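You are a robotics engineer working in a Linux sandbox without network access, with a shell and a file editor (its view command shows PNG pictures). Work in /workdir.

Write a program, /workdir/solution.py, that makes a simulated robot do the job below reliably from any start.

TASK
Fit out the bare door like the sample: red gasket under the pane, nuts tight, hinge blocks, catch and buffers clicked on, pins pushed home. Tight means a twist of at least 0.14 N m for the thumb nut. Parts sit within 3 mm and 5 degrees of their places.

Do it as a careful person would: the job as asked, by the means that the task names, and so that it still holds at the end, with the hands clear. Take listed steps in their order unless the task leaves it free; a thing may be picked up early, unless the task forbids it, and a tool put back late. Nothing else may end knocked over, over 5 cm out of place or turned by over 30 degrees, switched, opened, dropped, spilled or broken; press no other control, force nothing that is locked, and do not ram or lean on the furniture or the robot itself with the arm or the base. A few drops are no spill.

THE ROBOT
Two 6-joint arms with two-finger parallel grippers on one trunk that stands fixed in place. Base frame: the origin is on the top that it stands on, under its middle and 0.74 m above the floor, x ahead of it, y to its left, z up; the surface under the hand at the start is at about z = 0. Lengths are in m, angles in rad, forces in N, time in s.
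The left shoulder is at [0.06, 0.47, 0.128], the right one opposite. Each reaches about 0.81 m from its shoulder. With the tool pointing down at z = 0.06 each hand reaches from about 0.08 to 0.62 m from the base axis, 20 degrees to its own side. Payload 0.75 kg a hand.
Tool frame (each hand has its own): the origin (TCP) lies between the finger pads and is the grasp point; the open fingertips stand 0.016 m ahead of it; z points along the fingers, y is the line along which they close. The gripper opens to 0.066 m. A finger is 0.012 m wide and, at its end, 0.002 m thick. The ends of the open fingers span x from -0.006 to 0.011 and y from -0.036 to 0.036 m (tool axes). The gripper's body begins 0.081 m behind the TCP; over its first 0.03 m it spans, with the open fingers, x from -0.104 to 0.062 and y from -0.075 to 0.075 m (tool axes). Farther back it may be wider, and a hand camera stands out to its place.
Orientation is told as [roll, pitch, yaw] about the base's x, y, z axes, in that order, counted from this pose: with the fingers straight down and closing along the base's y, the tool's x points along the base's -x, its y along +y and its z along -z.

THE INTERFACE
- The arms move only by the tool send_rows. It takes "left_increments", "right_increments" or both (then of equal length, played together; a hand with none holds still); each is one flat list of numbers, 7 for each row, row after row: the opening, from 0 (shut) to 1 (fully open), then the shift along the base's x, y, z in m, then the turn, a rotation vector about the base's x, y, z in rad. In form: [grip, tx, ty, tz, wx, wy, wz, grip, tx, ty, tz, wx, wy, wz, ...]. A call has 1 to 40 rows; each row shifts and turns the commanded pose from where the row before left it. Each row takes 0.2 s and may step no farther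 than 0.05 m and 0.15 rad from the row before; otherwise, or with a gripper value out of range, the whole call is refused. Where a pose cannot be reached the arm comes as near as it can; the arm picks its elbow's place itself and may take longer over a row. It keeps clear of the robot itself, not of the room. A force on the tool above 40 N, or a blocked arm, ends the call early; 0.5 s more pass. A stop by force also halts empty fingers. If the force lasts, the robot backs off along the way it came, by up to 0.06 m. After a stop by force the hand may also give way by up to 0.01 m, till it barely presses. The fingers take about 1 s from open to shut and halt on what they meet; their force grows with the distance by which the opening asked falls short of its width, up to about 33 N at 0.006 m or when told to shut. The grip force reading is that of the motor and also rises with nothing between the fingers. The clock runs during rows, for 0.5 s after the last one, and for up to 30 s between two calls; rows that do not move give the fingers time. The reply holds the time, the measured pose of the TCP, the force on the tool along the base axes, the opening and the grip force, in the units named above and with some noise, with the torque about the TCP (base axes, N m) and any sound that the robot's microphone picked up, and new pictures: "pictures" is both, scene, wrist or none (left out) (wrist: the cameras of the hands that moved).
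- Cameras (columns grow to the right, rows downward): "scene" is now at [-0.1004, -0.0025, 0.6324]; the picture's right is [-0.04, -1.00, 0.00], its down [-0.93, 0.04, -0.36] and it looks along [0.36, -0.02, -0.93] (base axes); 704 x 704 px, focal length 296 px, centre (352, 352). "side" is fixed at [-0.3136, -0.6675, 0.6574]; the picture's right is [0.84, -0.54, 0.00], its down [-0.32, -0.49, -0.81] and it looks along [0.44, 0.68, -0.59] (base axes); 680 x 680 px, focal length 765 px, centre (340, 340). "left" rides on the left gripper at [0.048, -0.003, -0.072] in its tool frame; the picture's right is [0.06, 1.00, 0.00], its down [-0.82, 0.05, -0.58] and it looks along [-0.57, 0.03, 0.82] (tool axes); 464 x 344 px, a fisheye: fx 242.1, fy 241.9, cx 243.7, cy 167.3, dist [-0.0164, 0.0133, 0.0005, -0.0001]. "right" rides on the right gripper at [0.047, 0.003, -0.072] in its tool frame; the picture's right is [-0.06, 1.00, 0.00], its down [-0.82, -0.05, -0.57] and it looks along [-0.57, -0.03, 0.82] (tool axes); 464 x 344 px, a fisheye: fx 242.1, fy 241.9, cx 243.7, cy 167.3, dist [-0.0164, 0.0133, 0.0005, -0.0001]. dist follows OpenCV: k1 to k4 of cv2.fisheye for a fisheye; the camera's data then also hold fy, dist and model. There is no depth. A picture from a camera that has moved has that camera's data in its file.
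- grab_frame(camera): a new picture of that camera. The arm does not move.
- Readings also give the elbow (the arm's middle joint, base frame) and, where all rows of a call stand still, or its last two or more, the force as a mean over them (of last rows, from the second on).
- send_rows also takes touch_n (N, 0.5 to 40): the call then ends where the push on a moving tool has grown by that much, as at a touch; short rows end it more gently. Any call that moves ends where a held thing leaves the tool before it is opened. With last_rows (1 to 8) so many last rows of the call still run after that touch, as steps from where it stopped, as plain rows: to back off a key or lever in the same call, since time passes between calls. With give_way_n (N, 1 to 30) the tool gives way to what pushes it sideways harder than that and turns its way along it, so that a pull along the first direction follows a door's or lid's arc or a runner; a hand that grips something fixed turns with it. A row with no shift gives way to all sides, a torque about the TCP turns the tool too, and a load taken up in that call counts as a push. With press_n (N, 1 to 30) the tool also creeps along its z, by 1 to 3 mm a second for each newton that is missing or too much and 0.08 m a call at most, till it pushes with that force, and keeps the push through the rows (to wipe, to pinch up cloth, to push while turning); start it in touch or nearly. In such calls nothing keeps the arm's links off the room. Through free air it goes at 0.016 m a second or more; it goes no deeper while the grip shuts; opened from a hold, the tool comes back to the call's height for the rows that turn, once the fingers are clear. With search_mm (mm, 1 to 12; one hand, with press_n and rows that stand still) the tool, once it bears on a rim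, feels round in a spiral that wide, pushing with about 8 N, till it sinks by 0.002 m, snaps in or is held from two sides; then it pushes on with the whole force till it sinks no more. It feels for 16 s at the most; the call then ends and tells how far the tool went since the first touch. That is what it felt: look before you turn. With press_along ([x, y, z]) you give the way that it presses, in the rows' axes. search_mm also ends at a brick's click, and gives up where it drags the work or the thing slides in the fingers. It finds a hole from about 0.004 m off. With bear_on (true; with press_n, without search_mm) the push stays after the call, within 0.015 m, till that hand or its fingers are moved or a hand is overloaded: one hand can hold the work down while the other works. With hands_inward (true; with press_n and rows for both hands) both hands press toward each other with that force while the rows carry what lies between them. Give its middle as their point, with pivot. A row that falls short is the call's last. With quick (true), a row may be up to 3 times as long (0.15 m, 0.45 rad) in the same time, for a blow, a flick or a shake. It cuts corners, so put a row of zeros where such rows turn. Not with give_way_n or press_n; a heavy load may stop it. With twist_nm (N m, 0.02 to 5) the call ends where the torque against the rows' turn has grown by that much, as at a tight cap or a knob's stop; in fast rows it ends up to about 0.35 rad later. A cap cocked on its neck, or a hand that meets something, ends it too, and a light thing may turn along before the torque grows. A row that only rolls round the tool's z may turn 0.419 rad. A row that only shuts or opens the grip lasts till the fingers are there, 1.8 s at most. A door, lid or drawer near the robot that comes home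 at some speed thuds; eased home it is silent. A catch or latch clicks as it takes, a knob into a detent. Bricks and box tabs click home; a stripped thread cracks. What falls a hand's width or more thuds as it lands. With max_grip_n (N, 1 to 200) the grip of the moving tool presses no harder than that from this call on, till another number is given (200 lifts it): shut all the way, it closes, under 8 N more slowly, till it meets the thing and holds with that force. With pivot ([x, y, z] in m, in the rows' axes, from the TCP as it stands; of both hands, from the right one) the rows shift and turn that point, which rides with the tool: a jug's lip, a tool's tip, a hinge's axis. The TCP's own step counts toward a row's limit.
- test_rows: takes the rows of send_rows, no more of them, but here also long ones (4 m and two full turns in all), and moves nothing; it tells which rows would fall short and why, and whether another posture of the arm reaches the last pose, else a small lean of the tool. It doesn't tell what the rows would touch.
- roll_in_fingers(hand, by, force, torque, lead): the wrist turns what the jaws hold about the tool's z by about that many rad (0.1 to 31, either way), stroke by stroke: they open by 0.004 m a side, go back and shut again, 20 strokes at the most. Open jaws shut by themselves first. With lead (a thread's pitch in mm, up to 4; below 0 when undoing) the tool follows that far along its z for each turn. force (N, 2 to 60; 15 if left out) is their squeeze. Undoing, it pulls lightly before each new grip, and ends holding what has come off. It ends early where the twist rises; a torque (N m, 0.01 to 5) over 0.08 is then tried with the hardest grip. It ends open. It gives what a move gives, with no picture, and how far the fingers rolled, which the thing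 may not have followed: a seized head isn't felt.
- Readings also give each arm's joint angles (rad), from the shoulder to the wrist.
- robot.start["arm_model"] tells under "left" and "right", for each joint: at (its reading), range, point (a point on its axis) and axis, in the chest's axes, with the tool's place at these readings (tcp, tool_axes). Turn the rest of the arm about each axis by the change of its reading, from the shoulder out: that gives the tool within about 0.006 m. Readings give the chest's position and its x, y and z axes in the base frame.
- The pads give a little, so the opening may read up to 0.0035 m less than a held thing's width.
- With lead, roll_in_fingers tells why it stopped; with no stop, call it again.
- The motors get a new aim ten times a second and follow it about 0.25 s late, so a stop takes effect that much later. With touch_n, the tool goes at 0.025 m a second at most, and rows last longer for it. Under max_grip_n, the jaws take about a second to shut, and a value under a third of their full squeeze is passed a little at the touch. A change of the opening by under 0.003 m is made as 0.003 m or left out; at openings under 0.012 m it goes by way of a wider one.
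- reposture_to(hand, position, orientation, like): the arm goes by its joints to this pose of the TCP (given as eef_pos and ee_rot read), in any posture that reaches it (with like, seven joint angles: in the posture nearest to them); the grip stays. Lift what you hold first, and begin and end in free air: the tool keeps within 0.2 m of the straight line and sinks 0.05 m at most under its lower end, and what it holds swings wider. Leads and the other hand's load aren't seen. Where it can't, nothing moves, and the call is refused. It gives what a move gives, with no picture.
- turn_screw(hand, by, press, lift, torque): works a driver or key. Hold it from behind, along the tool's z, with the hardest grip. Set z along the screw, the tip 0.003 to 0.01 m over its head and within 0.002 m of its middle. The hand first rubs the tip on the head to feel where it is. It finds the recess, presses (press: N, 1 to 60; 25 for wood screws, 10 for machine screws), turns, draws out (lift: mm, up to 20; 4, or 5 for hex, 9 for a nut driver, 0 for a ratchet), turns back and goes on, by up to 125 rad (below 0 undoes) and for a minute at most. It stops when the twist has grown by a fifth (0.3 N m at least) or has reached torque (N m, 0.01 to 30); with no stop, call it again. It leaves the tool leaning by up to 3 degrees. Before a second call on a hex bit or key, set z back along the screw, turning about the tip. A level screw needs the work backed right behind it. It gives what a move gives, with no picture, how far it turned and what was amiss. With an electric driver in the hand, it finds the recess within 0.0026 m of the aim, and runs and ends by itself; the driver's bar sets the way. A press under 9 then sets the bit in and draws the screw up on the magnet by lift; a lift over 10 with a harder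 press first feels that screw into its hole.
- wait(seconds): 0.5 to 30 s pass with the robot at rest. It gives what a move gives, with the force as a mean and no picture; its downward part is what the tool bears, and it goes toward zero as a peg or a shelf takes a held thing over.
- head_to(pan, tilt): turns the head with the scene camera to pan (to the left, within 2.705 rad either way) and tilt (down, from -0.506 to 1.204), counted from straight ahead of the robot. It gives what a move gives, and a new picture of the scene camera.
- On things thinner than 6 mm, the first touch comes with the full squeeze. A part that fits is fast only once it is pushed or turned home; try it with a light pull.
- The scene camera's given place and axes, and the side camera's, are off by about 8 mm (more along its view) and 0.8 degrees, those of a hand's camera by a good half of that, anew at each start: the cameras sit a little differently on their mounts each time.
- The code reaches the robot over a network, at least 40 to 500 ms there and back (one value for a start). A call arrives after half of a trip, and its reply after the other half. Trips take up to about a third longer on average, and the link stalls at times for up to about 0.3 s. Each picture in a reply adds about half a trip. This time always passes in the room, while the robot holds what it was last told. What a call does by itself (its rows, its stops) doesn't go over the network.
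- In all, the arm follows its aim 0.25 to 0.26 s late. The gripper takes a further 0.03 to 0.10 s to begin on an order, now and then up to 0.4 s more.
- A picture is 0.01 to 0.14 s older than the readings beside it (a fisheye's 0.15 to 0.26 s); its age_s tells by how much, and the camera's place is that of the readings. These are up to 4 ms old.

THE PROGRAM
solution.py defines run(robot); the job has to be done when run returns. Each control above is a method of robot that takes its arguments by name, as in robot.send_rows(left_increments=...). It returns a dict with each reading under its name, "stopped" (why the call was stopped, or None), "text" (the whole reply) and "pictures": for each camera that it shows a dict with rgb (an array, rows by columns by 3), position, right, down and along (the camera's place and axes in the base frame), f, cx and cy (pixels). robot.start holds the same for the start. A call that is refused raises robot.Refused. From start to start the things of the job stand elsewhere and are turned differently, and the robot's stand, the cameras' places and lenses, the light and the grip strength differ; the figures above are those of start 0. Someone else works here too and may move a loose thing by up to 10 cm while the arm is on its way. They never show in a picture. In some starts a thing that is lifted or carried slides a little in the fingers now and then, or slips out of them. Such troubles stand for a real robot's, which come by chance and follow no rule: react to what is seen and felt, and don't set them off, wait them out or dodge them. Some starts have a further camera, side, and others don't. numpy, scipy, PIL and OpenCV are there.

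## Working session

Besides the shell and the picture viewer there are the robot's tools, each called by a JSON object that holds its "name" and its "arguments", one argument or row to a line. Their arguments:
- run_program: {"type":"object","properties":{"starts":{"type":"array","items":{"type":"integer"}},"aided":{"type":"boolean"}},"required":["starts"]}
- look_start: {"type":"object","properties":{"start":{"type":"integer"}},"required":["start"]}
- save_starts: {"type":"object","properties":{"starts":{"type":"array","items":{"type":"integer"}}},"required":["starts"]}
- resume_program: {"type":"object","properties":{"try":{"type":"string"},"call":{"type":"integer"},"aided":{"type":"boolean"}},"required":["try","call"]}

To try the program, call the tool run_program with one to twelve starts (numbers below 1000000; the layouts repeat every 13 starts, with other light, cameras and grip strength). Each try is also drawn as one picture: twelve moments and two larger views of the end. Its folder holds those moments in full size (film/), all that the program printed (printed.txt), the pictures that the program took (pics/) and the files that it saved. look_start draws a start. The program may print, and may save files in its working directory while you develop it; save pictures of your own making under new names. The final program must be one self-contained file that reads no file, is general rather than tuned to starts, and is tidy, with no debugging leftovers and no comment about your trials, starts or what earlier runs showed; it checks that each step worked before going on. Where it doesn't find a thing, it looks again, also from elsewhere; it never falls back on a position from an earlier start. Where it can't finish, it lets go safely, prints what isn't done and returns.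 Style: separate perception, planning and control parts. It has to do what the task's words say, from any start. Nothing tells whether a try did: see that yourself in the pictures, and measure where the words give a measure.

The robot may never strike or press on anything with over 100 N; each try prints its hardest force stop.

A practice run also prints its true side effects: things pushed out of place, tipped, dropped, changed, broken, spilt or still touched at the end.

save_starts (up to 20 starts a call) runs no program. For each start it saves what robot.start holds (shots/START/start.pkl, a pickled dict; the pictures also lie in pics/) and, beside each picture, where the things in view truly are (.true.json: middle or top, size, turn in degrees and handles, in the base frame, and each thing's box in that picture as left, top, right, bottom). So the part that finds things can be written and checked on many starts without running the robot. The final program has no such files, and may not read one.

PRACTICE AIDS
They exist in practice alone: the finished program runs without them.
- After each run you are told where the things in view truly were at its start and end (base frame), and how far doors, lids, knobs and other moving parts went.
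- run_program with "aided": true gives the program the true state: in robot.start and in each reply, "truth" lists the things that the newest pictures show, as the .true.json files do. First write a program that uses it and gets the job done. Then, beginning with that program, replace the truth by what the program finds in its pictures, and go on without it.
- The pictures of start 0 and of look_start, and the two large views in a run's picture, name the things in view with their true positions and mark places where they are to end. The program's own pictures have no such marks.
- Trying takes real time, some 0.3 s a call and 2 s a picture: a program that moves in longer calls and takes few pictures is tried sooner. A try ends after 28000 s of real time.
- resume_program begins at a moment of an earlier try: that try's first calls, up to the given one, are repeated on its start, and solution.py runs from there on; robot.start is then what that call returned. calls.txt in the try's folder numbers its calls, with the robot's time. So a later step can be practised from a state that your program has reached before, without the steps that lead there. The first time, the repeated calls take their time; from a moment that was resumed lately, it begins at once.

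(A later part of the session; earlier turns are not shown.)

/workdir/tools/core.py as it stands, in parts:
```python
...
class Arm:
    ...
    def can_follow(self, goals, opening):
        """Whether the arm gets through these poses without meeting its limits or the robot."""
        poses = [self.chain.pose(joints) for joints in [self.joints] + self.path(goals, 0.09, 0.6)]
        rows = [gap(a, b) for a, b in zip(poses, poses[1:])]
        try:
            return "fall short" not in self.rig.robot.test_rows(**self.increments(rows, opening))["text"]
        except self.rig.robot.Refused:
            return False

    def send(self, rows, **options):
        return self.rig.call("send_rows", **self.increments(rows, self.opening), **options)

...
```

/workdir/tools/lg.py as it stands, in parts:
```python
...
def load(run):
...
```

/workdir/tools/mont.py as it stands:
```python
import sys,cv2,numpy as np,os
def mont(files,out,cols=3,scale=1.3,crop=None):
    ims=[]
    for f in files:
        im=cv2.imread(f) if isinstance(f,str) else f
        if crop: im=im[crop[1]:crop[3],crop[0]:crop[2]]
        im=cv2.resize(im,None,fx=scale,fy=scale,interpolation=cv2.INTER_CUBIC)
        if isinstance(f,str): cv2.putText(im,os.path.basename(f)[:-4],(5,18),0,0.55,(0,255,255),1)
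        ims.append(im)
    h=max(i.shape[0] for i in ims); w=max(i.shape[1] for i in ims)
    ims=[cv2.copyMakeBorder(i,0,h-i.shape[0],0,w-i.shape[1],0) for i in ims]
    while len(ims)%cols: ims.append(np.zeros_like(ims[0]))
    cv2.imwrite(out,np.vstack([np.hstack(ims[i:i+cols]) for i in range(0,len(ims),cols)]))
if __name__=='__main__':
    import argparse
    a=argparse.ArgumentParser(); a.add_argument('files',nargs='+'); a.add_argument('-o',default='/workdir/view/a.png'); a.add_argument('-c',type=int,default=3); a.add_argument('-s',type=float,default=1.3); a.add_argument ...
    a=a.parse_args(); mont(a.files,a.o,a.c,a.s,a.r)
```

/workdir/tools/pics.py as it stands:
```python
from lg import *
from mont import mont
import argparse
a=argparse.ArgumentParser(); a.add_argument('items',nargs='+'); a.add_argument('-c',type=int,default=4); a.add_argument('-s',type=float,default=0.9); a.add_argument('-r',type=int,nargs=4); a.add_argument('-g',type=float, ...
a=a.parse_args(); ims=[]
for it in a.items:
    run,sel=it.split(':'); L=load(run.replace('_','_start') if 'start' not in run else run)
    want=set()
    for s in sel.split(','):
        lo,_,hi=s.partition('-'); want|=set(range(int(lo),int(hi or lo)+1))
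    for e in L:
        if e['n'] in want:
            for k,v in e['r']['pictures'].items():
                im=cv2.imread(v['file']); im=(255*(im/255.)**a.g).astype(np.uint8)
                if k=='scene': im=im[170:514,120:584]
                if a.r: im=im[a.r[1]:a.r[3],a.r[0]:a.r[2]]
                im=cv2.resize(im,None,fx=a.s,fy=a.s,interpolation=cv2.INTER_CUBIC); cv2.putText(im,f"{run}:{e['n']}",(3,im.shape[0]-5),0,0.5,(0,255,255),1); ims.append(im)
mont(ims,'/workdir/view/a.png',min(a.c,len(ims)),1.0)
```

```bash
cd /workdir; for s in 3 4 5; do echo == $s; grep -v "door ok" runs/009_start$s/notes.txt | grep -v "^  File\|^    " | cut -c1-200 ; done
```

```text
== 3
[3 10s] scene door 0.9514197 [ 176.0  106.0] -99.0
[4 16s]   search door 0.86 [ 14.0 -16.0   0.0   0.0   0.0   0.0]
[16 46s]   search door 0.84 [  8.0 -16.0   0.0   0.0   0.0 -34.9]
[27 72s] stand [ 358.0 -106.0  216.0] [('gasket', [0.26, 0.328]), ('pane', [0.343, 0.337]), ('glazing bar', [0.092, 0.312]), ('glazing bar', [0.009, 0.21]), ('thumb nut', [-0.009, -0.096]), ('thumb nu
[27 72s] TAKE left gasket [ 260.5  328.0   16.0]
[29 78s]   locate gasket wood sur 0 share 0.99 65/65 2/3 66/66 30/30 [-0.3 -0.1  0.0  0.0  0.0  1.6]
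[30 78s]   grasp turn 180 lean 0.0 crowd 0.05 1
[31 80s]   locate gasket wood sur 1 share 1.00 63/63 65/65 30/30 [-0.3  0.5  0.0  0.0  0.0  0.9]
[34 84s]   gripped w 44.1 miss [ 1.3 -1.0  1.3 -8.8 -3.7  8.1] F [ 0.4 -0.1  2.9]
[35 85s]   held sur 4 share 0.99 63/63 63/64 30/30 [  0.0  -0.1   0.3 -18.9  -5.5   2.5] w 44.1
[36 85s] PLACE left gasket at (0, 0) mm on the door
[38 90s]   held sur 2 share 0.99 62/62 64/65 30/30 [-0.3 -0.0 -0.2 12.3  5.1 -2.6] w 44.1
[39 91s]   held sur 1 share 1.00 62/62 64/64 30/30 [-0.1 -0.0  0.4  6.8 -4.1  0.2] w 44.1
[41 95s]   enter [ 0.0  0.0] at [-0.1  0.4  1.9] tilt [-2.2 -0.1  2.1] F [-0.1  4.6  7.5]
[42 96s]   lower [-0.1  0.3  1.9] F [-2.3  8.1 15.5]
[44 100s]   SEATED sur 0 share 0.99 66/66 30/30 65/66 30/30 [  0.7   0.5   0.5  -3.2 -10.8  -2.9]
[44 100s] TAKE left pane [ 343.0  337.0   16.0]
[46 107s]   locate pane wood sur 0 share 0.84 52/66 13/18 66/66 21/30 [ 0.0 -0.3  0.0  0.0  0.0  2.1]
[47 107s]   grasp turn 0 lean 0.0 crowd 0.03 1
[48 109s]   locate pane wood sur 1 share 1.00 65/65 64/64 30/30 [-0.5 -0.0  0.0  0.0  0.0  0.9]
[51 114s]   gripped w 50.7 miss [-0.5 -0.5  0.0  3.3 -1.9 -9.1] F [ 0.4 -0.7  4.8]
[52 115s]   held sur 1 share 1.00 53/53 52/52 30/30 [ 0.6  0.1  0.4 -3.9  4.2 -8.1] w 50.7
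[53 115s] PLACE left pane at (0, 0) mm on the door
[55 120s]   held sur 0 share 0.97 49/53 52/52 30/30 [ 0.1 -0.0 -0.2  0.4 -1.4  0.5] w 50.7
[56 122s]   held sur 0 share 1.00 53/53 52/52 30/30 [-0.2  0.0 -0.5 -2.1 -0.0 -0.1] w 50.7
[58 125s]   enter [ 0.0  0.0] at [-0.0 -0.3 -0.3] tilt [-1.3 -3.4 -2.2] F [-1.0  0.2  7.2]
[59 126s]   lower [-0.2 -0.4 -0.5] F [-0.3  1.6 11.3]
[61 130s]   SEATED sur 1 share 0.91 56/66 2/2 64/64 26/30 [-0.8 -0.5 -1.0 -2.4 -7.5  1.9]
[62 135s] TAKE right hinge block [ 102.3 -113.3    0.0]
[64 140s]   locate hinge block mat sur 0 share 0.92 69/81 25/25 81/81 19/25 [ 0.0  0.7  0.0  0.0  0.0 -5.4]
[65 140s]   grasp turn 0 lean 0.0 crowd 0.00 1
[66 142s]   locate hinge block mat sur 1 share 1.00 81/81 25/25 81/81 25/25 [-0.2  0.7  0.0  0.0  0.0  5.1]
[69 146s]   gripped w 17.2 miss [ 0.1  0.4  1.1  2.3  4.9  0.7] F [ 0.1  1.5  4.2]
[70 148s]   held sur 1 share 0.95 38/37 25/25 38/41 21/25 [ 0.1  0.0  0.7 -0.5 -4.4  3.9] w 17.2
[70 148s] PLACE right hinge block at (14, 0) mm on the door
[72 152s]   held sur 0 share 1.00 38/37 25/25 38/39 25/25 [-0.1  0.0  0.2  2.6 -2.7 -7.1] w 17.2
[73 153s]   held sur 7 share 0.97 33/35 25/25 34/36 25/25 [-0.6  0.1  2.2  3.7 27.6  4.1] w 17.2
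[74 154s]   lower [ 1.1 -0.1 19.5] F [  2.1  13.4   0.0]
[75 156s]   lower [  0.3   0.4  13.2] F [ 1.0  3.7  1.6]
[76 157s]   lower [ 0.4 -0.2  8.6] F [ 0.3  2.5  2.3]
[77 158s]   lower [-0.6  0.1  1.1] F [-1.5 -0.9  1.1]
[78 159s]   lower [-0.6 -1.4  0.4] F [  3.1  12.4   2.1]
[81 171s] TAKE left hinge block [ 182.0   82.3   12.0]
[83 176s]   locate hinge block green sur 0 share 1.00 80/81 25/25 81/81 25/25 [-0.7 -0.3  0.0  0.0  0.0 31.6]
[84 176s]   grasp turn 180 lean 0.0 crowd 0.00 1
[85 178s]   locate hinge block green sur 0 share 0.97 75/81 25/25 81/81 25/25 [ 0.2  0.4  0.0  0.0  0.0 -0.2]
[88 182s]   gripped w 17.2 miss [ 0.8 -0.2  0.9 -1.2 -1.1  0.8] F [-0.1  1.1  4.6]
[89 183s]   held sur 0 share 1.00 44/42 25/25 39/41 25/25 [-0.0 -0.1 -0.2  0.7  8.1  0.9] w 17.2
[90 183s] PLACE left hinge block at (-98, 52) mm on the door
[92 187s]   held sur 1 share 0.98 40/41 25/25 39/41 25/25 [-0.0  0.2 -0.1  6.2 -1.8 -7.0] w 17.2
[93 189s]   held sur 0 share 0.63 10/41 8/25 39/39 25/25 [-0.0  0.0 -0.1 -1.0 -5.6 -3.3] w 17.2
[95 192s]   enter [ 0.0  0.0] at [ 0.2 -0.3  5.7] tilt [-3.6 -1.0 11.1] F [-3.0  7.3 18.1]
[98 196s]   enter [ 0.0  0.0] at [-0.3  2.0  5.9] tilt [-5.3 -2.6 -9.8] F [-8.0  9.4 18.2]
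[102 201s]   enter [ 1.1  0.0] at [ 1.6  2.0  5.5] tilt [ 0.6 -1.6  8.9] F [-8.0 10.8 18.9]
[105 206s]   enter [-1.0  0.5] at [-1.9  0.0  6.9] tilt [ 3.5  5.1  6.6] F [-6.8  7.7 25.4]
[108 210s]   enter [ 0.7 -0.8] at [ 3.0 -0.2  5.8] tilt [-0.2 -0.4 13.7] F [-4.3  6.4 15.2]
[112 215s]   enter [-0.3  1.1] at [ 0.6  1.8  5.5] tilt [-0.4 -1.3  1.7] F [-5.7  8.7 18.5]
[116 221s]   enter [-0.2 -1.1] at [ 0.9  0.7  0.3] tilt [-9.2 -1.6 -7.6] F [-0.8  3.7  5.3]
[117 223s]   press 15 [ 0.7  0.9 -0.6] F [-2.7  5.7 13.6]
[118 225s]   press 21 [ 0.8  1.0 -0.8] F [-3.1  7.2 20.5]
[119 227s]   press 27 [ 1.1  1.2 -1.1] F [-6.1 10.7 29.3]
[120 230s]   relaxed [ 0.7  0.2  0.7] F [-0.8  1.8 -0.7]
[122 233s]   SEATED sur 0 share 0.74 26/81 25/25 81/81 25/25 [-0.6  0.6 -0.1  7.3 -3.9 -9.3]
[123 238s] TAKE right hinge block [ 261.7 -118.9    0.0]
[125 242s]   locate hinge block mat sur 1 share 0.99 80/81 24/25 47/47 34/34 25/25 [-0.8 -0.8  0.0  0.0  0.0 10.3]
[126 242s]   grasp turn 0 lean 0.0 crowd 0.00 1
[127 244s]   locate hinge block mat sur 0 share 1.00 81/81 25/25 81/81 25/25 [-0.0 -0.0  0.0  0.0  0.0 -5.8]
[130 249s]   gripped w 17.2 miss [ 0.1 -1.1 -0.6 -3.9 -0.9 -3.8] F [ 1.0  0.5  6.2]
[131 250s]   held sur 0 share 0.96 41/45 25/25 46/47 25/25 [ 0.1 -0.0  0.0 -0.5 -2.0 -1.8] w 17.2
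[132 250s] PLACE right hinge block at (98, 52) mm on the door
[134 253s]   door REJECTED sur 2 share 0.88 68/69 2/26 87/89 46/46 [ 0.0  0.0  0.0  0.0  0.0  0.0]
[134 253s]   held sur 0 share 0.96 43/45 25/25 44/47 24/25 [ 0.1 -0.1 -0.1 -1.8  0.0 -5.1] w 17.2
[135 257s]   search door 0.70 [ 2.0  2.0  0.0  0.0  0.0  0.0]
[137 260s]   held sur 0 share 0.96 43/45 25/25 45/47 24/25 [ 0.0  0.0  0.2  2.1 -4.9 -0.3] w 17.2
[138 262s]   door REJECTED sur 1 share 0.88 68/69 0/26 100/101 35/35 [ 0.0  0.0  0.0  0.0  0.0  0.0]
[138 262s]   held sur 0 share 0.56 43/45 6/25 8/47 22/25 [ 0.0  0.0 -0.1 -0.9  2.2  4.4] w 17.2
[138 262s]   held sur 0 share 0.57 43/44 6/25 8/47 23/25 [ 0.1 -0.0 -0.3 -1.2  6.1  2.6] w 17.2
[139 266s]   search door 0.72 [  2.0   0.0   0.0   0.0   0.0  34.9]
[141 270s]   held sur 0 share 0.97 43/45 25/25 46/47 24/25 [ 0.0 -0.0  0.0 -0.1  1.3  2.3] w 17.2
[142 272s]   door REJECTED sur 1 share 0.86 67/69 0/27 100/103 35/35 [ 0.0  0.0  0.0  0.0  0.0  0.0]
[142 272s]   held sur 0 share 0.54 43/45 7/25 1/47 25/25 [ 0.0 -0.0 -0.0 -0.8 -0.0  1.9] w 17.2
[142 272s]   held sur 0 share 0.54 43/45 7/25 1/47 25/25 [ 0.1 -0.0 -0.1 -1.0  0.8  2.1] w 17.2
[143 276s]   search door 0.72 [  0.0   0.0   0.0   0.0   0.0  34.9]
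[143 276s] Traceback (most recent call last):
<run_path>.Trouble: the door cannot be made out

== 4
[3 10s] scene door 0.96237695 [ 142.0   46.0] -96.00000000000001
[4 15s]   search door 0.80 [14.0 -6.0  0.0  0.0  0.0  0.0]
[16 46s]   search door 0.76 [ 16.0  10.0   0.0   0.0   0.0   0.0]
[27 72s] stand [ 364.0 -110.0  210.0] [('gasket', [0.236, 0.341]), ('pane', [0.311, 0.306]), ('glazing bar', [0.098, 0.281]), ('glazing bar', [0.019, 0.298]), ('thumb nut', [0.005, -0.159]), ('thumb n
[27 72s] TAKE left gasket [ 235.6  341.0   16.0]
[29 79s]   locate gasket wood sur 1 share 1.00 62/62 64/64 30/30 [-0.0  1.3  0.0  0.0  0.0 -8.1]
[30 79s]   grasp turn 180 lean 0.0 crowd 0.05 1
[31 81s]   locate gasket wood sur 1 share 1.00 58/58 60/60 30/30 [-0.3 -0.3  0.0  0.0  0.0  0.3]
[34 85s]   gripped w 45.5 miss [ 0.1 -0.4  0.6 -0.2 -5.8  0.5] F [ 1.2 -1.2  3.0]
[35 87s]   held sur 2 share 1.00 58/58 58/58 30/30 [  0.0  -0.4   0.0 -12.8  -1.6  -0.8] w 45.3
[36 87s] PLACE left gasket at (0, 0) mm on the door
[38 92s]   held sur 0 share 1.00 58/58 58/58 30/30 [-0.3 -0.0 -0.2  3.3  0.5 -2.0] w 45.3
[39 93s]   held sur 0 share 1.00 58/57 57/58 30/30 [-0.1  0.0  0.3 -1.3 -6.1  0.5] w 45.3
[41 97s]   enter [ 0.0  0.0] at [ 0.8 -0.8  2.2] tilt [-4.0 12.3 -3.7] F [-1.0 -1.1  9.9]
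[42 98s]   lower [ 0.8 -1.1  2.3] F [-2.2  3.5 17.6]
[44 102s]   SEATED sur 0 share 0.99 60/61 63/63 30/30 [  0.3  -0.5  -0.7   4.4 -12.4   0.7]
[44 102s] TAKE left pane [ 311.2  306.3   16.0]
[46 105s]   locate pane wood sur 1 share 0.86 57/60 47/62 26/30 [ 0.9  2.3  0.0  0.0  0.0 -4.9]
[47 105s]   grasp turn 180 lean 0.0 crowd 0.02 1
[48 107s]   locate pane wood sur 0 share 0.85 60/60 42/62 27/30 [ 0.5  0.2  0.0  0.0  0.0 -0.9]
[51 111s]   gripped w 51.0 miss [ 1.1  1.0  0.4 -1.4 -9.2  9.7] F [ 1.4 -0.6  5.9]
[52 113s]   held sur 4 share 0.85 49/49 30/49 30/30 [-1.5 -0.4  0.5 -5.8 -6.4  4.4] w 51.0
[53 113s] PLACE left pane at (0, 0) mm on the door
[55 118s]   held sur 1 share 0.94 49/49 46/50 26/30 [-0.3  0.0 -0.5 -6.9  2.8 -0.2] w 51.0
[56 120s]   held sur 0 share 0.95 49/49 47/50 26/30 [-0.0 -0.0 -0.1  3.0 -3.2  0.8] w 51.0
[58 123s]   enter [ 0.0  0.0] at [-0.9  0.1  0.9] tilt [ 1.7 -3.6  6.8] F [-0.5  1.7  5.6]
[59 124s]   lower [-1.0  0.1  0.8] F [-1.9  5.4  8.4]
[61 127s]   SEATED sur 1 share 0.94 59/59 60/61 22/30 [ 0.4  0.5 -1.3  0.2 -5.2 -1.7]
[62 133s] TAKE right hinge block [ 196.9 -192.3    0.0]
[64 137s]   locate hinge block mat sur 1 share 0.99 80/81 24/25 80/81 25/25 [ -0.1   0.3   0.0   0.0   0.0 -12.8]
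[65 137s]   grasp turn 0 lean 0.0 crowd 0.00 1
[66 139s]   locate hinge block mat sur 1 share 1.00 81/81 25/25 80/81 25/25 [ 0.5  0.0  0.0  0.0  0.0 -7.8]
[70 143s]   gripped w 17.6 miss [ 0.6  1.8  1.7  2.6 -3.3 -2.7] F [-1.5 -0.9  4.0]
[71 145s]   held sur 1 share 0.96 35/38 25/25 37/39 25/25 [  0.3  -0.0  -0.2  -2.1  -1.6 -15.3] w 17.6
[71 145s] PLACE right hinge block at (14, 0) mm on the door
[73 149s]   held sur 0 share 0.91 32/38 25/25 35/40 25/25 [ 0.2  0.1 -0.1  1.3 -4.9  2.9] w 17.6
[74 151s]   held sur 12 share 0.91 27/33 25/25 28/33 25/25 [-0.5 -0.0  2.8  0.4 42.6 -0.7] w 17.6
[74 151s]   held sur 2 share 0.87 26/35 23/25 29/34 25/25 [-2.3  0.0  5.6  1.6 47.5 -4.4] w 17.6
[75 152s]   lower [-0.3 -0.0 24.2] F [-0.4  0.8  2.3]
[76 153s]   lower [-0.5  0.8 18.4] F [ 0.3  1.1  2.0]
[77 155s]   lower [ 1.6 -0.3 12.0] F [-0.3  1.0  1.5]
[78 156s]   lower [-0.4 -0.4  4.3] F [-0.9  0.6  2.6]
[79 157s]   lower [-0.6 -1.0  4.0] F [  0.1   0.5  11.9]
[79 157s] Traceback (most recent call last):
<run_path>.Trouble: the hinge block sticks on its way down

== 5
[3 4s] scene door 0.981559 [150.0 -22.0] -102.0
[4 9s]   search door 0.78 [10.0 -4.0  0.0  0.0  0.0 34.9]
[16 40s]   search door 0.68 [  0.0   0.0   0.0   0.0   0.0 -34.9]
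[27 67s] stand [ 356.0 -161.5  160.0] [('gasket', [0.165, 0.232]), ('pane', [0.248, 0.234]), ('glazing bar', [-0.007, 0.268]), ('glazing bar', [0.069, 0.194]), ('thumb nut', [0.046, -0.28]), ('thumb n
[27 67s] TAKE left gasket [ 165.4  232.2   16.0]
[29 73s]   locate gasket wood sur 0 share 1.00 61/61 63/63 30/30 [-0.0  1.4  0.0  0.0  0.0 -3.4]
[30 73s]   grasp turn 180 lean 0.0 crowd 0.04 1
[31 75s]   locate gasket wood sur 0 share 1.00 61/61 63/63 30/30 [-0.4 -1.1  0.0  0.0  0.0  2.0]
[34 79s]   gripped w 44.5 miss [ 1.7 -0.6  1.4 -5.3 -9.0  5.7] F [ 0.2 -0.5  0.5]
[35 81s]   held sur 1 share 0.99 58/59 62/62 30/30 [ 0.3 -0.0  0.3 -5.7  4.0 -2.1] w 43.9
[36 81s] PLACE left gasket at (0, 0) mm on the door
[38 86s]   held sur 0 share 0.99 60/60 61/62 30/30 [-0.4 -0.1  0.2  3.3  0.5  0.0] w 43.9
[39 88s]   held sur 0 share 0.99 60/60 61/62 30/30 [ 0.2  0.0  0.0 -1.0 -3.7 -0.2] w 43.9
[41 91s]   enter [ 0.0  0.0] at [ 0.2  0.5  5.2] tilt [ 3.1  6.3  2.3] F [-0.2  6.7  8.0]
[44 95s]   enter [ 0.0  0.0] at [-2.2 -0.7  5.1] tilt [ 1.4  4.6 -2.7] F [-2.1  9.0  5.9]
[47 99s]   enter [ 1.1  0.0] at [ 1.7  0.1  5.4] tilt [ 1.4  0.6 -4.8] F [-2.2  5.7  8.3]
[51 105s]   enter [-1.0  0.5] at [-0.1  1.6  5.1] tilt [-3.6  1.9  7.3] F [-1.3  7.9 10.3]
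[54 109s]   enter [ 0.7 -0.8] at [-2.6 -2.5  5.2] tilt [ 9.6  5.8 -1.7] F [-2.6  6.8  4.0]
[57 113s]   enter [-0.3  1.1] at [-0.1  1.1  5.4] tilt [ 2.9 -8.9 -1.9] F [-2.0  6.9  8.7]
[60 117s]   enter [-0.2 -1.1] at [-2.0 -1.9  5.1] tilt [ 3.4  2.2 -4.7] F [-1.1  6.8  6.0]
[63 122s]   enter [ 0.6  0.9] at [ 0.6  1.5  5.0] tilt [ 2.0  0.5 -2.8] F [-0.3  1.0 11.0]
[68 128s]   enter [ 2.0  0.0] at [-1.9 -0.7  5.3] tilt [ 6.0 -3.5  4.2] F [-0.6  2.4  6.4]
[71 132s]   enter [-1.8  0.8] at [-2.8  0.7  5.0] tilt [ 2.8  0.3  2.2] F [-1.4  9.8  8.1]
[75 138s]   enter [ 1.3 -1.5] at [-0.0 -3.4  5.2] tilt [ 1.6 -4.4  0.2] F [-1.9 10.1  6.4]
[79 143s]   enter [-0.5  1.9] at [-2.4  1.3  4.9] tilt [ 3.6  4.2 -1.7] F [ 1.0  8.2  3.8]
[82 147s]   enter [-0.4 -2.0] at [-2.3 -3.3  5.0] tilt [ 5.5  3.8  0.3] F [-1.7  9.5  6.8]
[85 151s]   enter [ 1.2  1.6] at [ 0.3  3.8  5.5] tilt [ 7.4 -9.9  0.1] F [  0.8   0.5  10.6]
[89 156s]   enter [-1.7 -1.0] at [-3.7 -2.3  5.2] tilt [-0.1 -2.1  0.2] F [-2.5  6.0  5.7]
[90 158s] Traceback (most recent call last):
<run_path>.Trouble: the gasket at (0, 0) mm on the door does not go in
```

```bash
cd /workdir; cat > /tmp/a1.py <<'E'
from lg import *
L=load('009_start0')
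for e in L[53:57]:
    print(e['n'],e['name'],e['r'].get('text','')[:600] if e['name']=='test_rows' else '')
for s in range(6):
    L=load(f'009_start{s}'); print(s,[(e['n'],round(e['r']['left_grip_width']*1e3,1),e['r']['left_grip_force']) for e in L[33:42] if 'left_grip_force' in e['r'] and e['name']=='send_rows'])
L=load('009_start3')
for e in L[116:121]: print(e['n'],e['r'].get('heard'),e['r']['text'][-300:].replace('\n',' | '))
E
./py /tmp/a1.py; ./py tools/pics.py 009_4:71-74 009_3:72-73,134,138 009_1:31,35 009_2:35,38 -s 0.9 -c 4
```

```text
53 send_rows 
54 test_rows left hand would fall short: row 4 (row 4: joint 6 at its end (1 is at the shoulder); short by 0.007 m and 0.0 rad; another posture of the arm reaches the last pose)
55 test_rows left hand would fall short: row 4 (row 4: joint 6 at its end (1 is at the shoulder); short by 0.007 m and 0.0 rad; another posture of the arm reaches the last pose)
56 test_rows every row is in reach
0 [(33, 66.1, 0.1), (34, 45.2, 1.0), (35, 45.2, 1.2), (38, 45.2, 0.6), (39, 45.2, 1.0), (40, 45.2, 0.8), (41, 45.2, 0.7)]
1 [(33, 66.0, 0.1), (34, 45.4, 1.1), (35, 45.3, 0.1), (38, 45.3, 0.1), (39, 45.3, 0.0), (40, 45.3, 0.0), (41, 45.1, 0.1)]
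2 [(33, 66.0, 0.0), (34, 45.4, 1.1), (35, 45.4, 1.3), (38, 45.1, 0.0), (39, 45.1, 0.1), (40, 45.1, 0.0), (41, 44.9, 0.1)]
3 [(33, 65.9, 0.0), (34, 44.1, 1.3), (35, 44.1, 1.1), (38, 44.1, 1.5), (39, 44.1, 1.1), (40, 44.1, 1.1), (41, 44.1, 0.6)]
4 [(33, 66.0, 0.0), (34, 45.5, 1.8), (35, 45.3, 1.3), (38, 45.3, 1.4), (39, 45.3, 0.6), (40, 45.3, 1.1), (41, 45.5, 1.0)]
5 [(33, 66.0, 0.1), (34, 44.5, 0.5), (35, 43.9, 1.3), (38, 43.9, 1.5), (39, 43.9, 1.8), (40, 43.9, 0.9), (41, 43.9, 0.9)]
116 None nt angles: [-0.56, -0.239, 0.0, 1.887, -0.007, 1.506, -0.07] | right_elbow: [0.049, -0.4628, 0.4339] | left joints allow a turn about the tool's z of: [5.411, -0.524] | chest position: [0.0001, -0.0001, 0.1281] | chest axes: [[1.0, 0.0, 0.0], [0.0, 1.0, 0.0], [0.0, 0.0, 1.0]] | head pan, tilt: [-0.045, 1.201]
117 None .56, -0.239, 0.0, 1.887, -0.007, 1.506, -0.07] | right_elbow: [0.049, -0.4628, 0.4339] | left joints allow a turn about the tool's z of: [5.411, -0.524] | chest position: [0.0001, -0.0001, 0.1281] | chest axes: [[1.0, 0.0, 0.0001], [0.0, 1.0, 0.0001], [-0.0001, -0.0001, 1.0]] | head pan, tilt: [-0.045, 1.201]
118 None .56, -0.239, 0.0, 1.887, -0.007, 1.506, -0.07] | right_elbow: [0.049, -0.4628, 0.4339] | left joints allow a turn about the tool's z of: [5.411, -0.524] | chest position: [0.0001, -0.0001, 0.1281] | chest axes: [[1.0, 0.0, 0.0002], [0.0, 1.0, 0.0001], [-0.0002, -0.0001, 1.0]] | head pan, tilt: [-0.045, 1.201]
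119 None .56, -0.239, 0.0, 1.887, -0.007, 1.506, -0.07] | right_elbow: [0.049, -0.4628, 0.4339] | left joints allow a turn about the tool's z of: [5.411, -0.524] | chest position: [0.0001, -0.0001, 0.1281] | chest axes: [[1.0, 0.0, 0.0002], [0.0, 1.0, 0.0002], [-0.0002, -0.0002, 1.0]] | head pan, tilt: [-0.045, 1.201]
120 None nt angles: [-0.56, -0.239, 0.0, 1.887, -0.007, 1.506, -0.07] | right_elbow: [0.049, -0.4628, 0.4339] | left joints allow a turn about the tool's z of: [5.411, -0.524] | chest position: [0.0001, -0.0001, 0.1281] | chest axes: [[1.0, 0.0, 0.0], [0.0, 1.0, 0.0], [0.0, 0.0, 1.0]] | head pan, tilt: [-0.045, 1.201]
```

View /workdir/view/a.png

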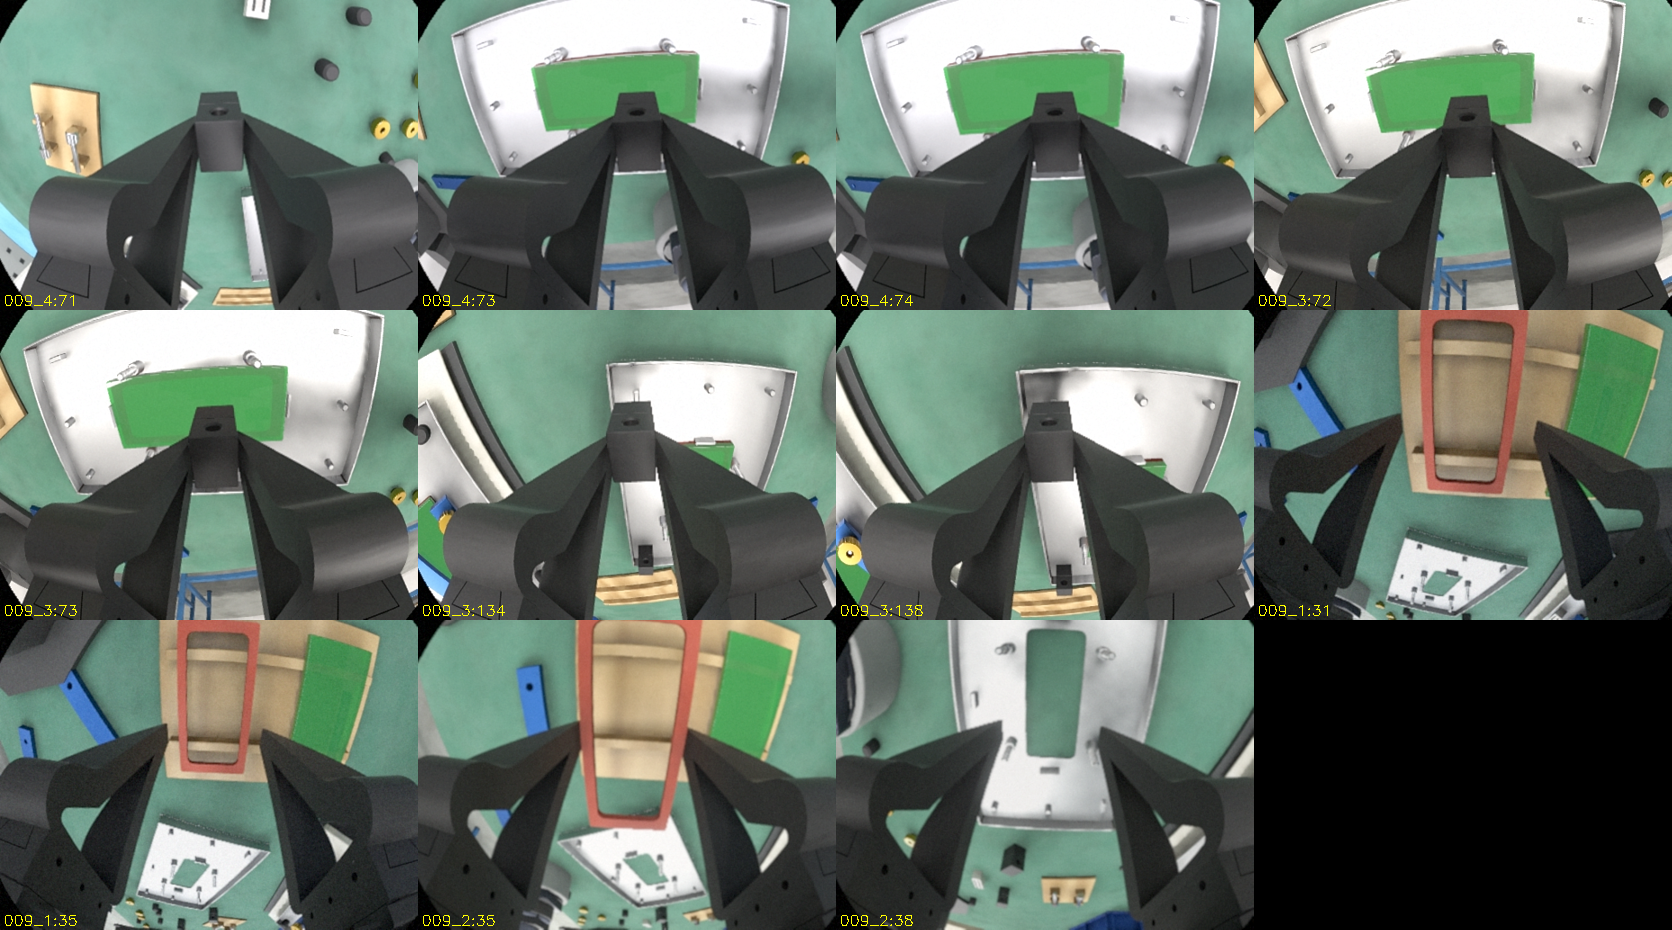

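```bash
cd /workdir; for s in 0 1 2; do grep -v "aim \|stops so far" runs/006_start$s/notes.txt | grep -A16 "gasket look2" | cut -c1-170; done; grep -n -B1 -A1 "snap\|pop" runs/006_start[457]/notes.txt | cut -c1-220 | head -60
```

```text
[20 76s] gasket look2 sur 1 share 1.00 [ 59   0   0   0  62   0  30] [-0.0 -0.0  0.0  0.0  0.0  0.4]
[31 86s]   grasp miss [ 0.7  1.1 -0.7 -1.3 -3.8  8.4]
[32 89s]   width 33.3 force 3.1 miss [ 0.6  0.5 -0.1 -4.5 -4.1  8.5]
[33 91s]   held [ 0.1  0.8  0.2 -1.5 -5.9 -8.5] NONE  w 31.0
[35 94s]   door sur 2 share 0.76 [ 21   0  49  45  16  16  46  14] [-0.0 -0.3  0.3  1.3  2.7  2.9]
[36 96s]   door sur 1 share 0.93 [ 52   0  40  39  13   2  46  17] [-0.0 -0.0 -0.7 -0.3  0.2  0.4]
[36 96s]   held NONE 
[44 103s]   aimed      miss [ -0.4   1.4 -17.3   6.3   3.4  -4.2] F [-0.3  2.5 -2.2] w 31.0
[45 105s]   dipped     miss [-1.4  2.1 -8.7  3.3  4.0 -6.6] F [-0.8  3.7  1.1] w 31.0
[46 106s]   down       miss [ 0.2 -0.3 -2.2  0.8 -1.2  6.8] F [ 2.4 -6.4  3.5] w 31.3
[47 107s]   down       miss [ 0.6 -0.4 -0.4  1.6 -1.4  1.6] F [-0.4 -0.4  5.0] w 31.3
[50 115s]   after: door NONE [ 0.0  0.0  0.0  0.0  0.0  0.0]
[51 120s] pane look1 sur 0 share 1.00 [ 33   0  30   0  66   0  18]
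[53 124s] pane look2 sur 1 share 0.99 [ 58   0   0   0  63   0  30] [ 0.3  0.3  0.0  0.0  0.0 -0.7]
[62 132s]   grasp miss [-0.9 -0.0 -1.0  3.8 -0.1  1.5]
[63 134s]   width 51.0 force 33.2 miss [ 0.6 -1.0  0.1 -1.2 -8.1  0.5]
[64 136s]   held [-1.1  0.0 -0.1 -6.6 -4.9 -0.5] sur 1 share 0.98 [ 47   0   0   0  52   0  30] [-0.6  0.1 -0.5 -4.0  2.9 -2.6] w 51.0
[20 81s] gasket look2 sur 1 share 1.00 [ 65   0   0   0  63   0  30] [-0.3 -0.2  0.0  0.0  0.0 -1.2]
[27 88s]   grasp miss [ 0.1 -0.2  0.2 -8.0  8.3 -2.8]
[28 92s]   width 32.5 force 7.2 miss [  1.2  -0.2   0.5 -10.0   3.2  -4.8]
[29 93s]   held [ 0.2 -1.2 -0.5 -3.0 10.1  4.8] NONE  w 32.5
[31 101s]   door sur 1 share 0.88 [ 20   0  52  47  16  16  46  46] [ 0.3 -0.0  0.2 -2.0  0.1 -1.3]
[32 102s]   door sur 0 share 0.69 [ 50   0  44  40  16  15  13   0] [-0.1  0.1  0.0 -0.9  0.3  0.4]
[32 102s]   held NONE 
[39 110s]   aimed      miss [ -0.5   1.7 -15.5  11.1   3.0   0.9] F [ 0.0  0.6 -2.5] w 32.5
[40 111s]   dipped     miss [ 0.3  1.3 -7.4 -2.5 -1.5  2.8] F [-0.2 -0.2  1.8] w 32.5
[41 112s]   down       miss [ 0.8 -0.0 -2.3 -3.8 -1.7  2.4] F [-0.2 -3.2  2.9] w 32.5
[42 113s]   down       miss [ 0.8  0.1 -1.4 -0.3 -0.8  0.1] F [-0.2 -0.8 12.8] w 32.5
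[45 122s]   after: door NONE [ 0.0  0.0  0.0  0.0  0.0  0.0]
[46 127s] pane look1 sur 0 share 0.83 [ 43   0  21   0  66   0  30]
[48 132s] pane look2 sur 2 share 0.83 [ 45   0   0   0  64   0  24] [-0.3 -0.2  0.0  0.0  0.0 -1.6]
[55 139s]   grasp miss [ 1.0  0.1  0.1  0.6 -3.0  1.7]
[56 141s]   width 50.8 force 32.3 miss [ 1.4  0.1  1.4 -0.5 -7.0 -0.4]
[57 142s]   held [-0.1 -1.4 -1.5  7.1  0.4  0.4] sur 2 share 1.00 [ 53   0   0   0  52   0  30] [ -0.2   0.3   0.2  10.1 -18.7  -1.7] w 50.8
[20 76s] gasket look2 sur 6 share 0.99 [ 60   0   0   0  62   0  30] [-1.1 -0.2  0.0  0.0  0.0  2.3]
[25 80s]   grasp miss [ 0.7  0.0  0.3 10.5 -3.7  4.9]
[26 84s]   width 33.2 force 6.2 miss [ 0.4 -1.4  1.0  3.6 -3.3  2.9]
[27 86s]   held [-1.3  0.5 -1.1 -2.8  4.0 -2.9] NONE  w 32.6
[29 88s]   door sur 1 share 0.88 [ 24   0  50  44  16  16  45  46] [ 0.3 -0.5  0.2  2.4 -0.6  1.0]
[30 90s]   door sur 4 share 0.73 [ 53   0  41  38  16   3  30   0] [-0.1 -0.2  0.8  1.7  0.9 -0.5]
[30 90s]   held NONE 
[40 99s]   aimed      miss [  0.0   0.4 -12.5 -11.6   2.6  -5.4] F [-0.7  3.7  1.2] w 32.6
[41 100s]   dipped     miss [  0.5  -1.0  -8.3 -20.9  -1.0  -5.3] F [-1.7  5.6  1.7] w 32.6
[42 101s]   down       miss [ 0.7 -0.0 -3.3  1.7  0.4  5.2] F [ 1.9 -8.2 -0.5] w 32.6
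[43 102s]   down       miss [ 0.5  0.1 -3.3  4.1  2.2  2.1] F [-2.0  2.7 12.0] w 32.6
[46 110s]   after: door NONE [ 0.0  0.0  0.0  0.0  0.0  0.0]
[47 114s] NOT SPOTTED pane
[48 116s] NOT SPOTTED glazing bar
[49 118s] NOT SPOTTED glazing bar
[55 127s] thumb nut look1 sur 0 share 1.00 [ 9  8  8  9  8  8  8  8]
[57 130s] thumb nut look2 sur 1 share 1.00 [  8   7   8   8   9   8   8  10] [-0.6 -0.3  0.0  0.0  0.0 -0.0]
runs/006_start4/notes.txt-43-[46 106s]   press 12   miss [ 0.1 -0.5  0.4 12.2 -8.4  8.6] F [ 0.6 -2.3 12.9] w 17.6
runs/006_start4/notes.txt:44:[47 109s]   > send_rows  heard: snap
runs/006_start4/notes.txt-45-[47 109s]   press 20   miss [-0.2 -0.2  1.4 11.2 -8.3  8.7] F [ 0.4 -3.9 20.6] w 17.6
runs/006_start4/notes.txt-46-[48 112s]   press 30   miss [-0.7 -2.6  7.3 -6.3 -2.6  7.8] F [ -1.9 -10.2  33.1] w 17.4
runs/006_start4/notes.txt:47:[51 115s]   > send_rows  heard: pop
runs/006_start4/notes.txt-48-[51 115s]   after: door sur 21 share 1.00 [  69   44  110   43    0    7   30    0] [ -1.1  -8.6   0.0   0.0   0.0 -16.5]
--
runs/006_start4/notes.txt-74-[81 148s]   press 12   miss [ 0.0 -0.1 -1.1  3.3 -5.4 11.1] F [ 0.5 -2.4 12.5] w 13.9
runs/006_start4/notes.txt:75:[82 151s]   > send_rows  heard: snap
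runs/006_start4/notes.txt-76-[82 151s]   press 20   miss [-0.2 -0.3  1.6 -2.6 -4.8 13.2] F [ 0.2 -4.3 20.1] w 14.1
--
runs/006_start5/notes.txt-31-[33 90s]   dipped     miss [ -0.3  -1.0  -7.9 -10.6   4.2  -3.2] F [-0.6  2.9  2.4] w 16.9
runs/006_start5/notes.txt:32:[34 92s]   > send_rows  heard: snap
runs/006_start5/notes.txt-33-[34 92s]   dipped     miss [-0.2 -0.1 -3.9  2.7 -1.0 -5.2] F [-1.5 -0.2 13.3] w 17.0
--
runs/006_start5/notes.txt-66-[70 193s]   dipped     miss [  0.3   0.0  -0.9  17.0 -15.1   5.9] F [-1.8 -1.5 10.5] w 13.9
runs/006_start5/notes.txt:67:[71 199s]   > send_rows STOP:stopped in row 2 (right hand): it sank and bears again, or is held from two sides; the commanded pose is now the measured one the right tool went since the first 
runs/006_start5/notes.txt-68-[71 199s]   press 6    miss [  0.3  -0.0   0.1  32.5 -13.6   8.6] F [ 0.9  0.2  0.5] w 13.9
--
runs/006_start7/notes.txt-109-[108 298s]   dipped     miss [ 0.6  0.4 -2.0  5.6 -6.3 -7.6] F [ 0.4  0.4  3.1] w 34.8
runs/006_start7/notes.txt:110:[109 300s]   > send_rows STOP:stopped in row 2 (right hand): it sank and bears again, or is held from two sides; the commanded pose is now the measured one the right tool went since the firs
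runs/006_start7/notes.txt-111-[109 300s]   press 6    miss [ 0.2  0.3 -0.4  5.3 -4.3 -7.4] F [-0.4 -5.0 -1.8] w 34.8
```

```bash
cd /workdir; ./py tools/pics.py 009_1:82-101,123-127,130,132 -s 0.9 -c 4
```

```text
(no output)
```

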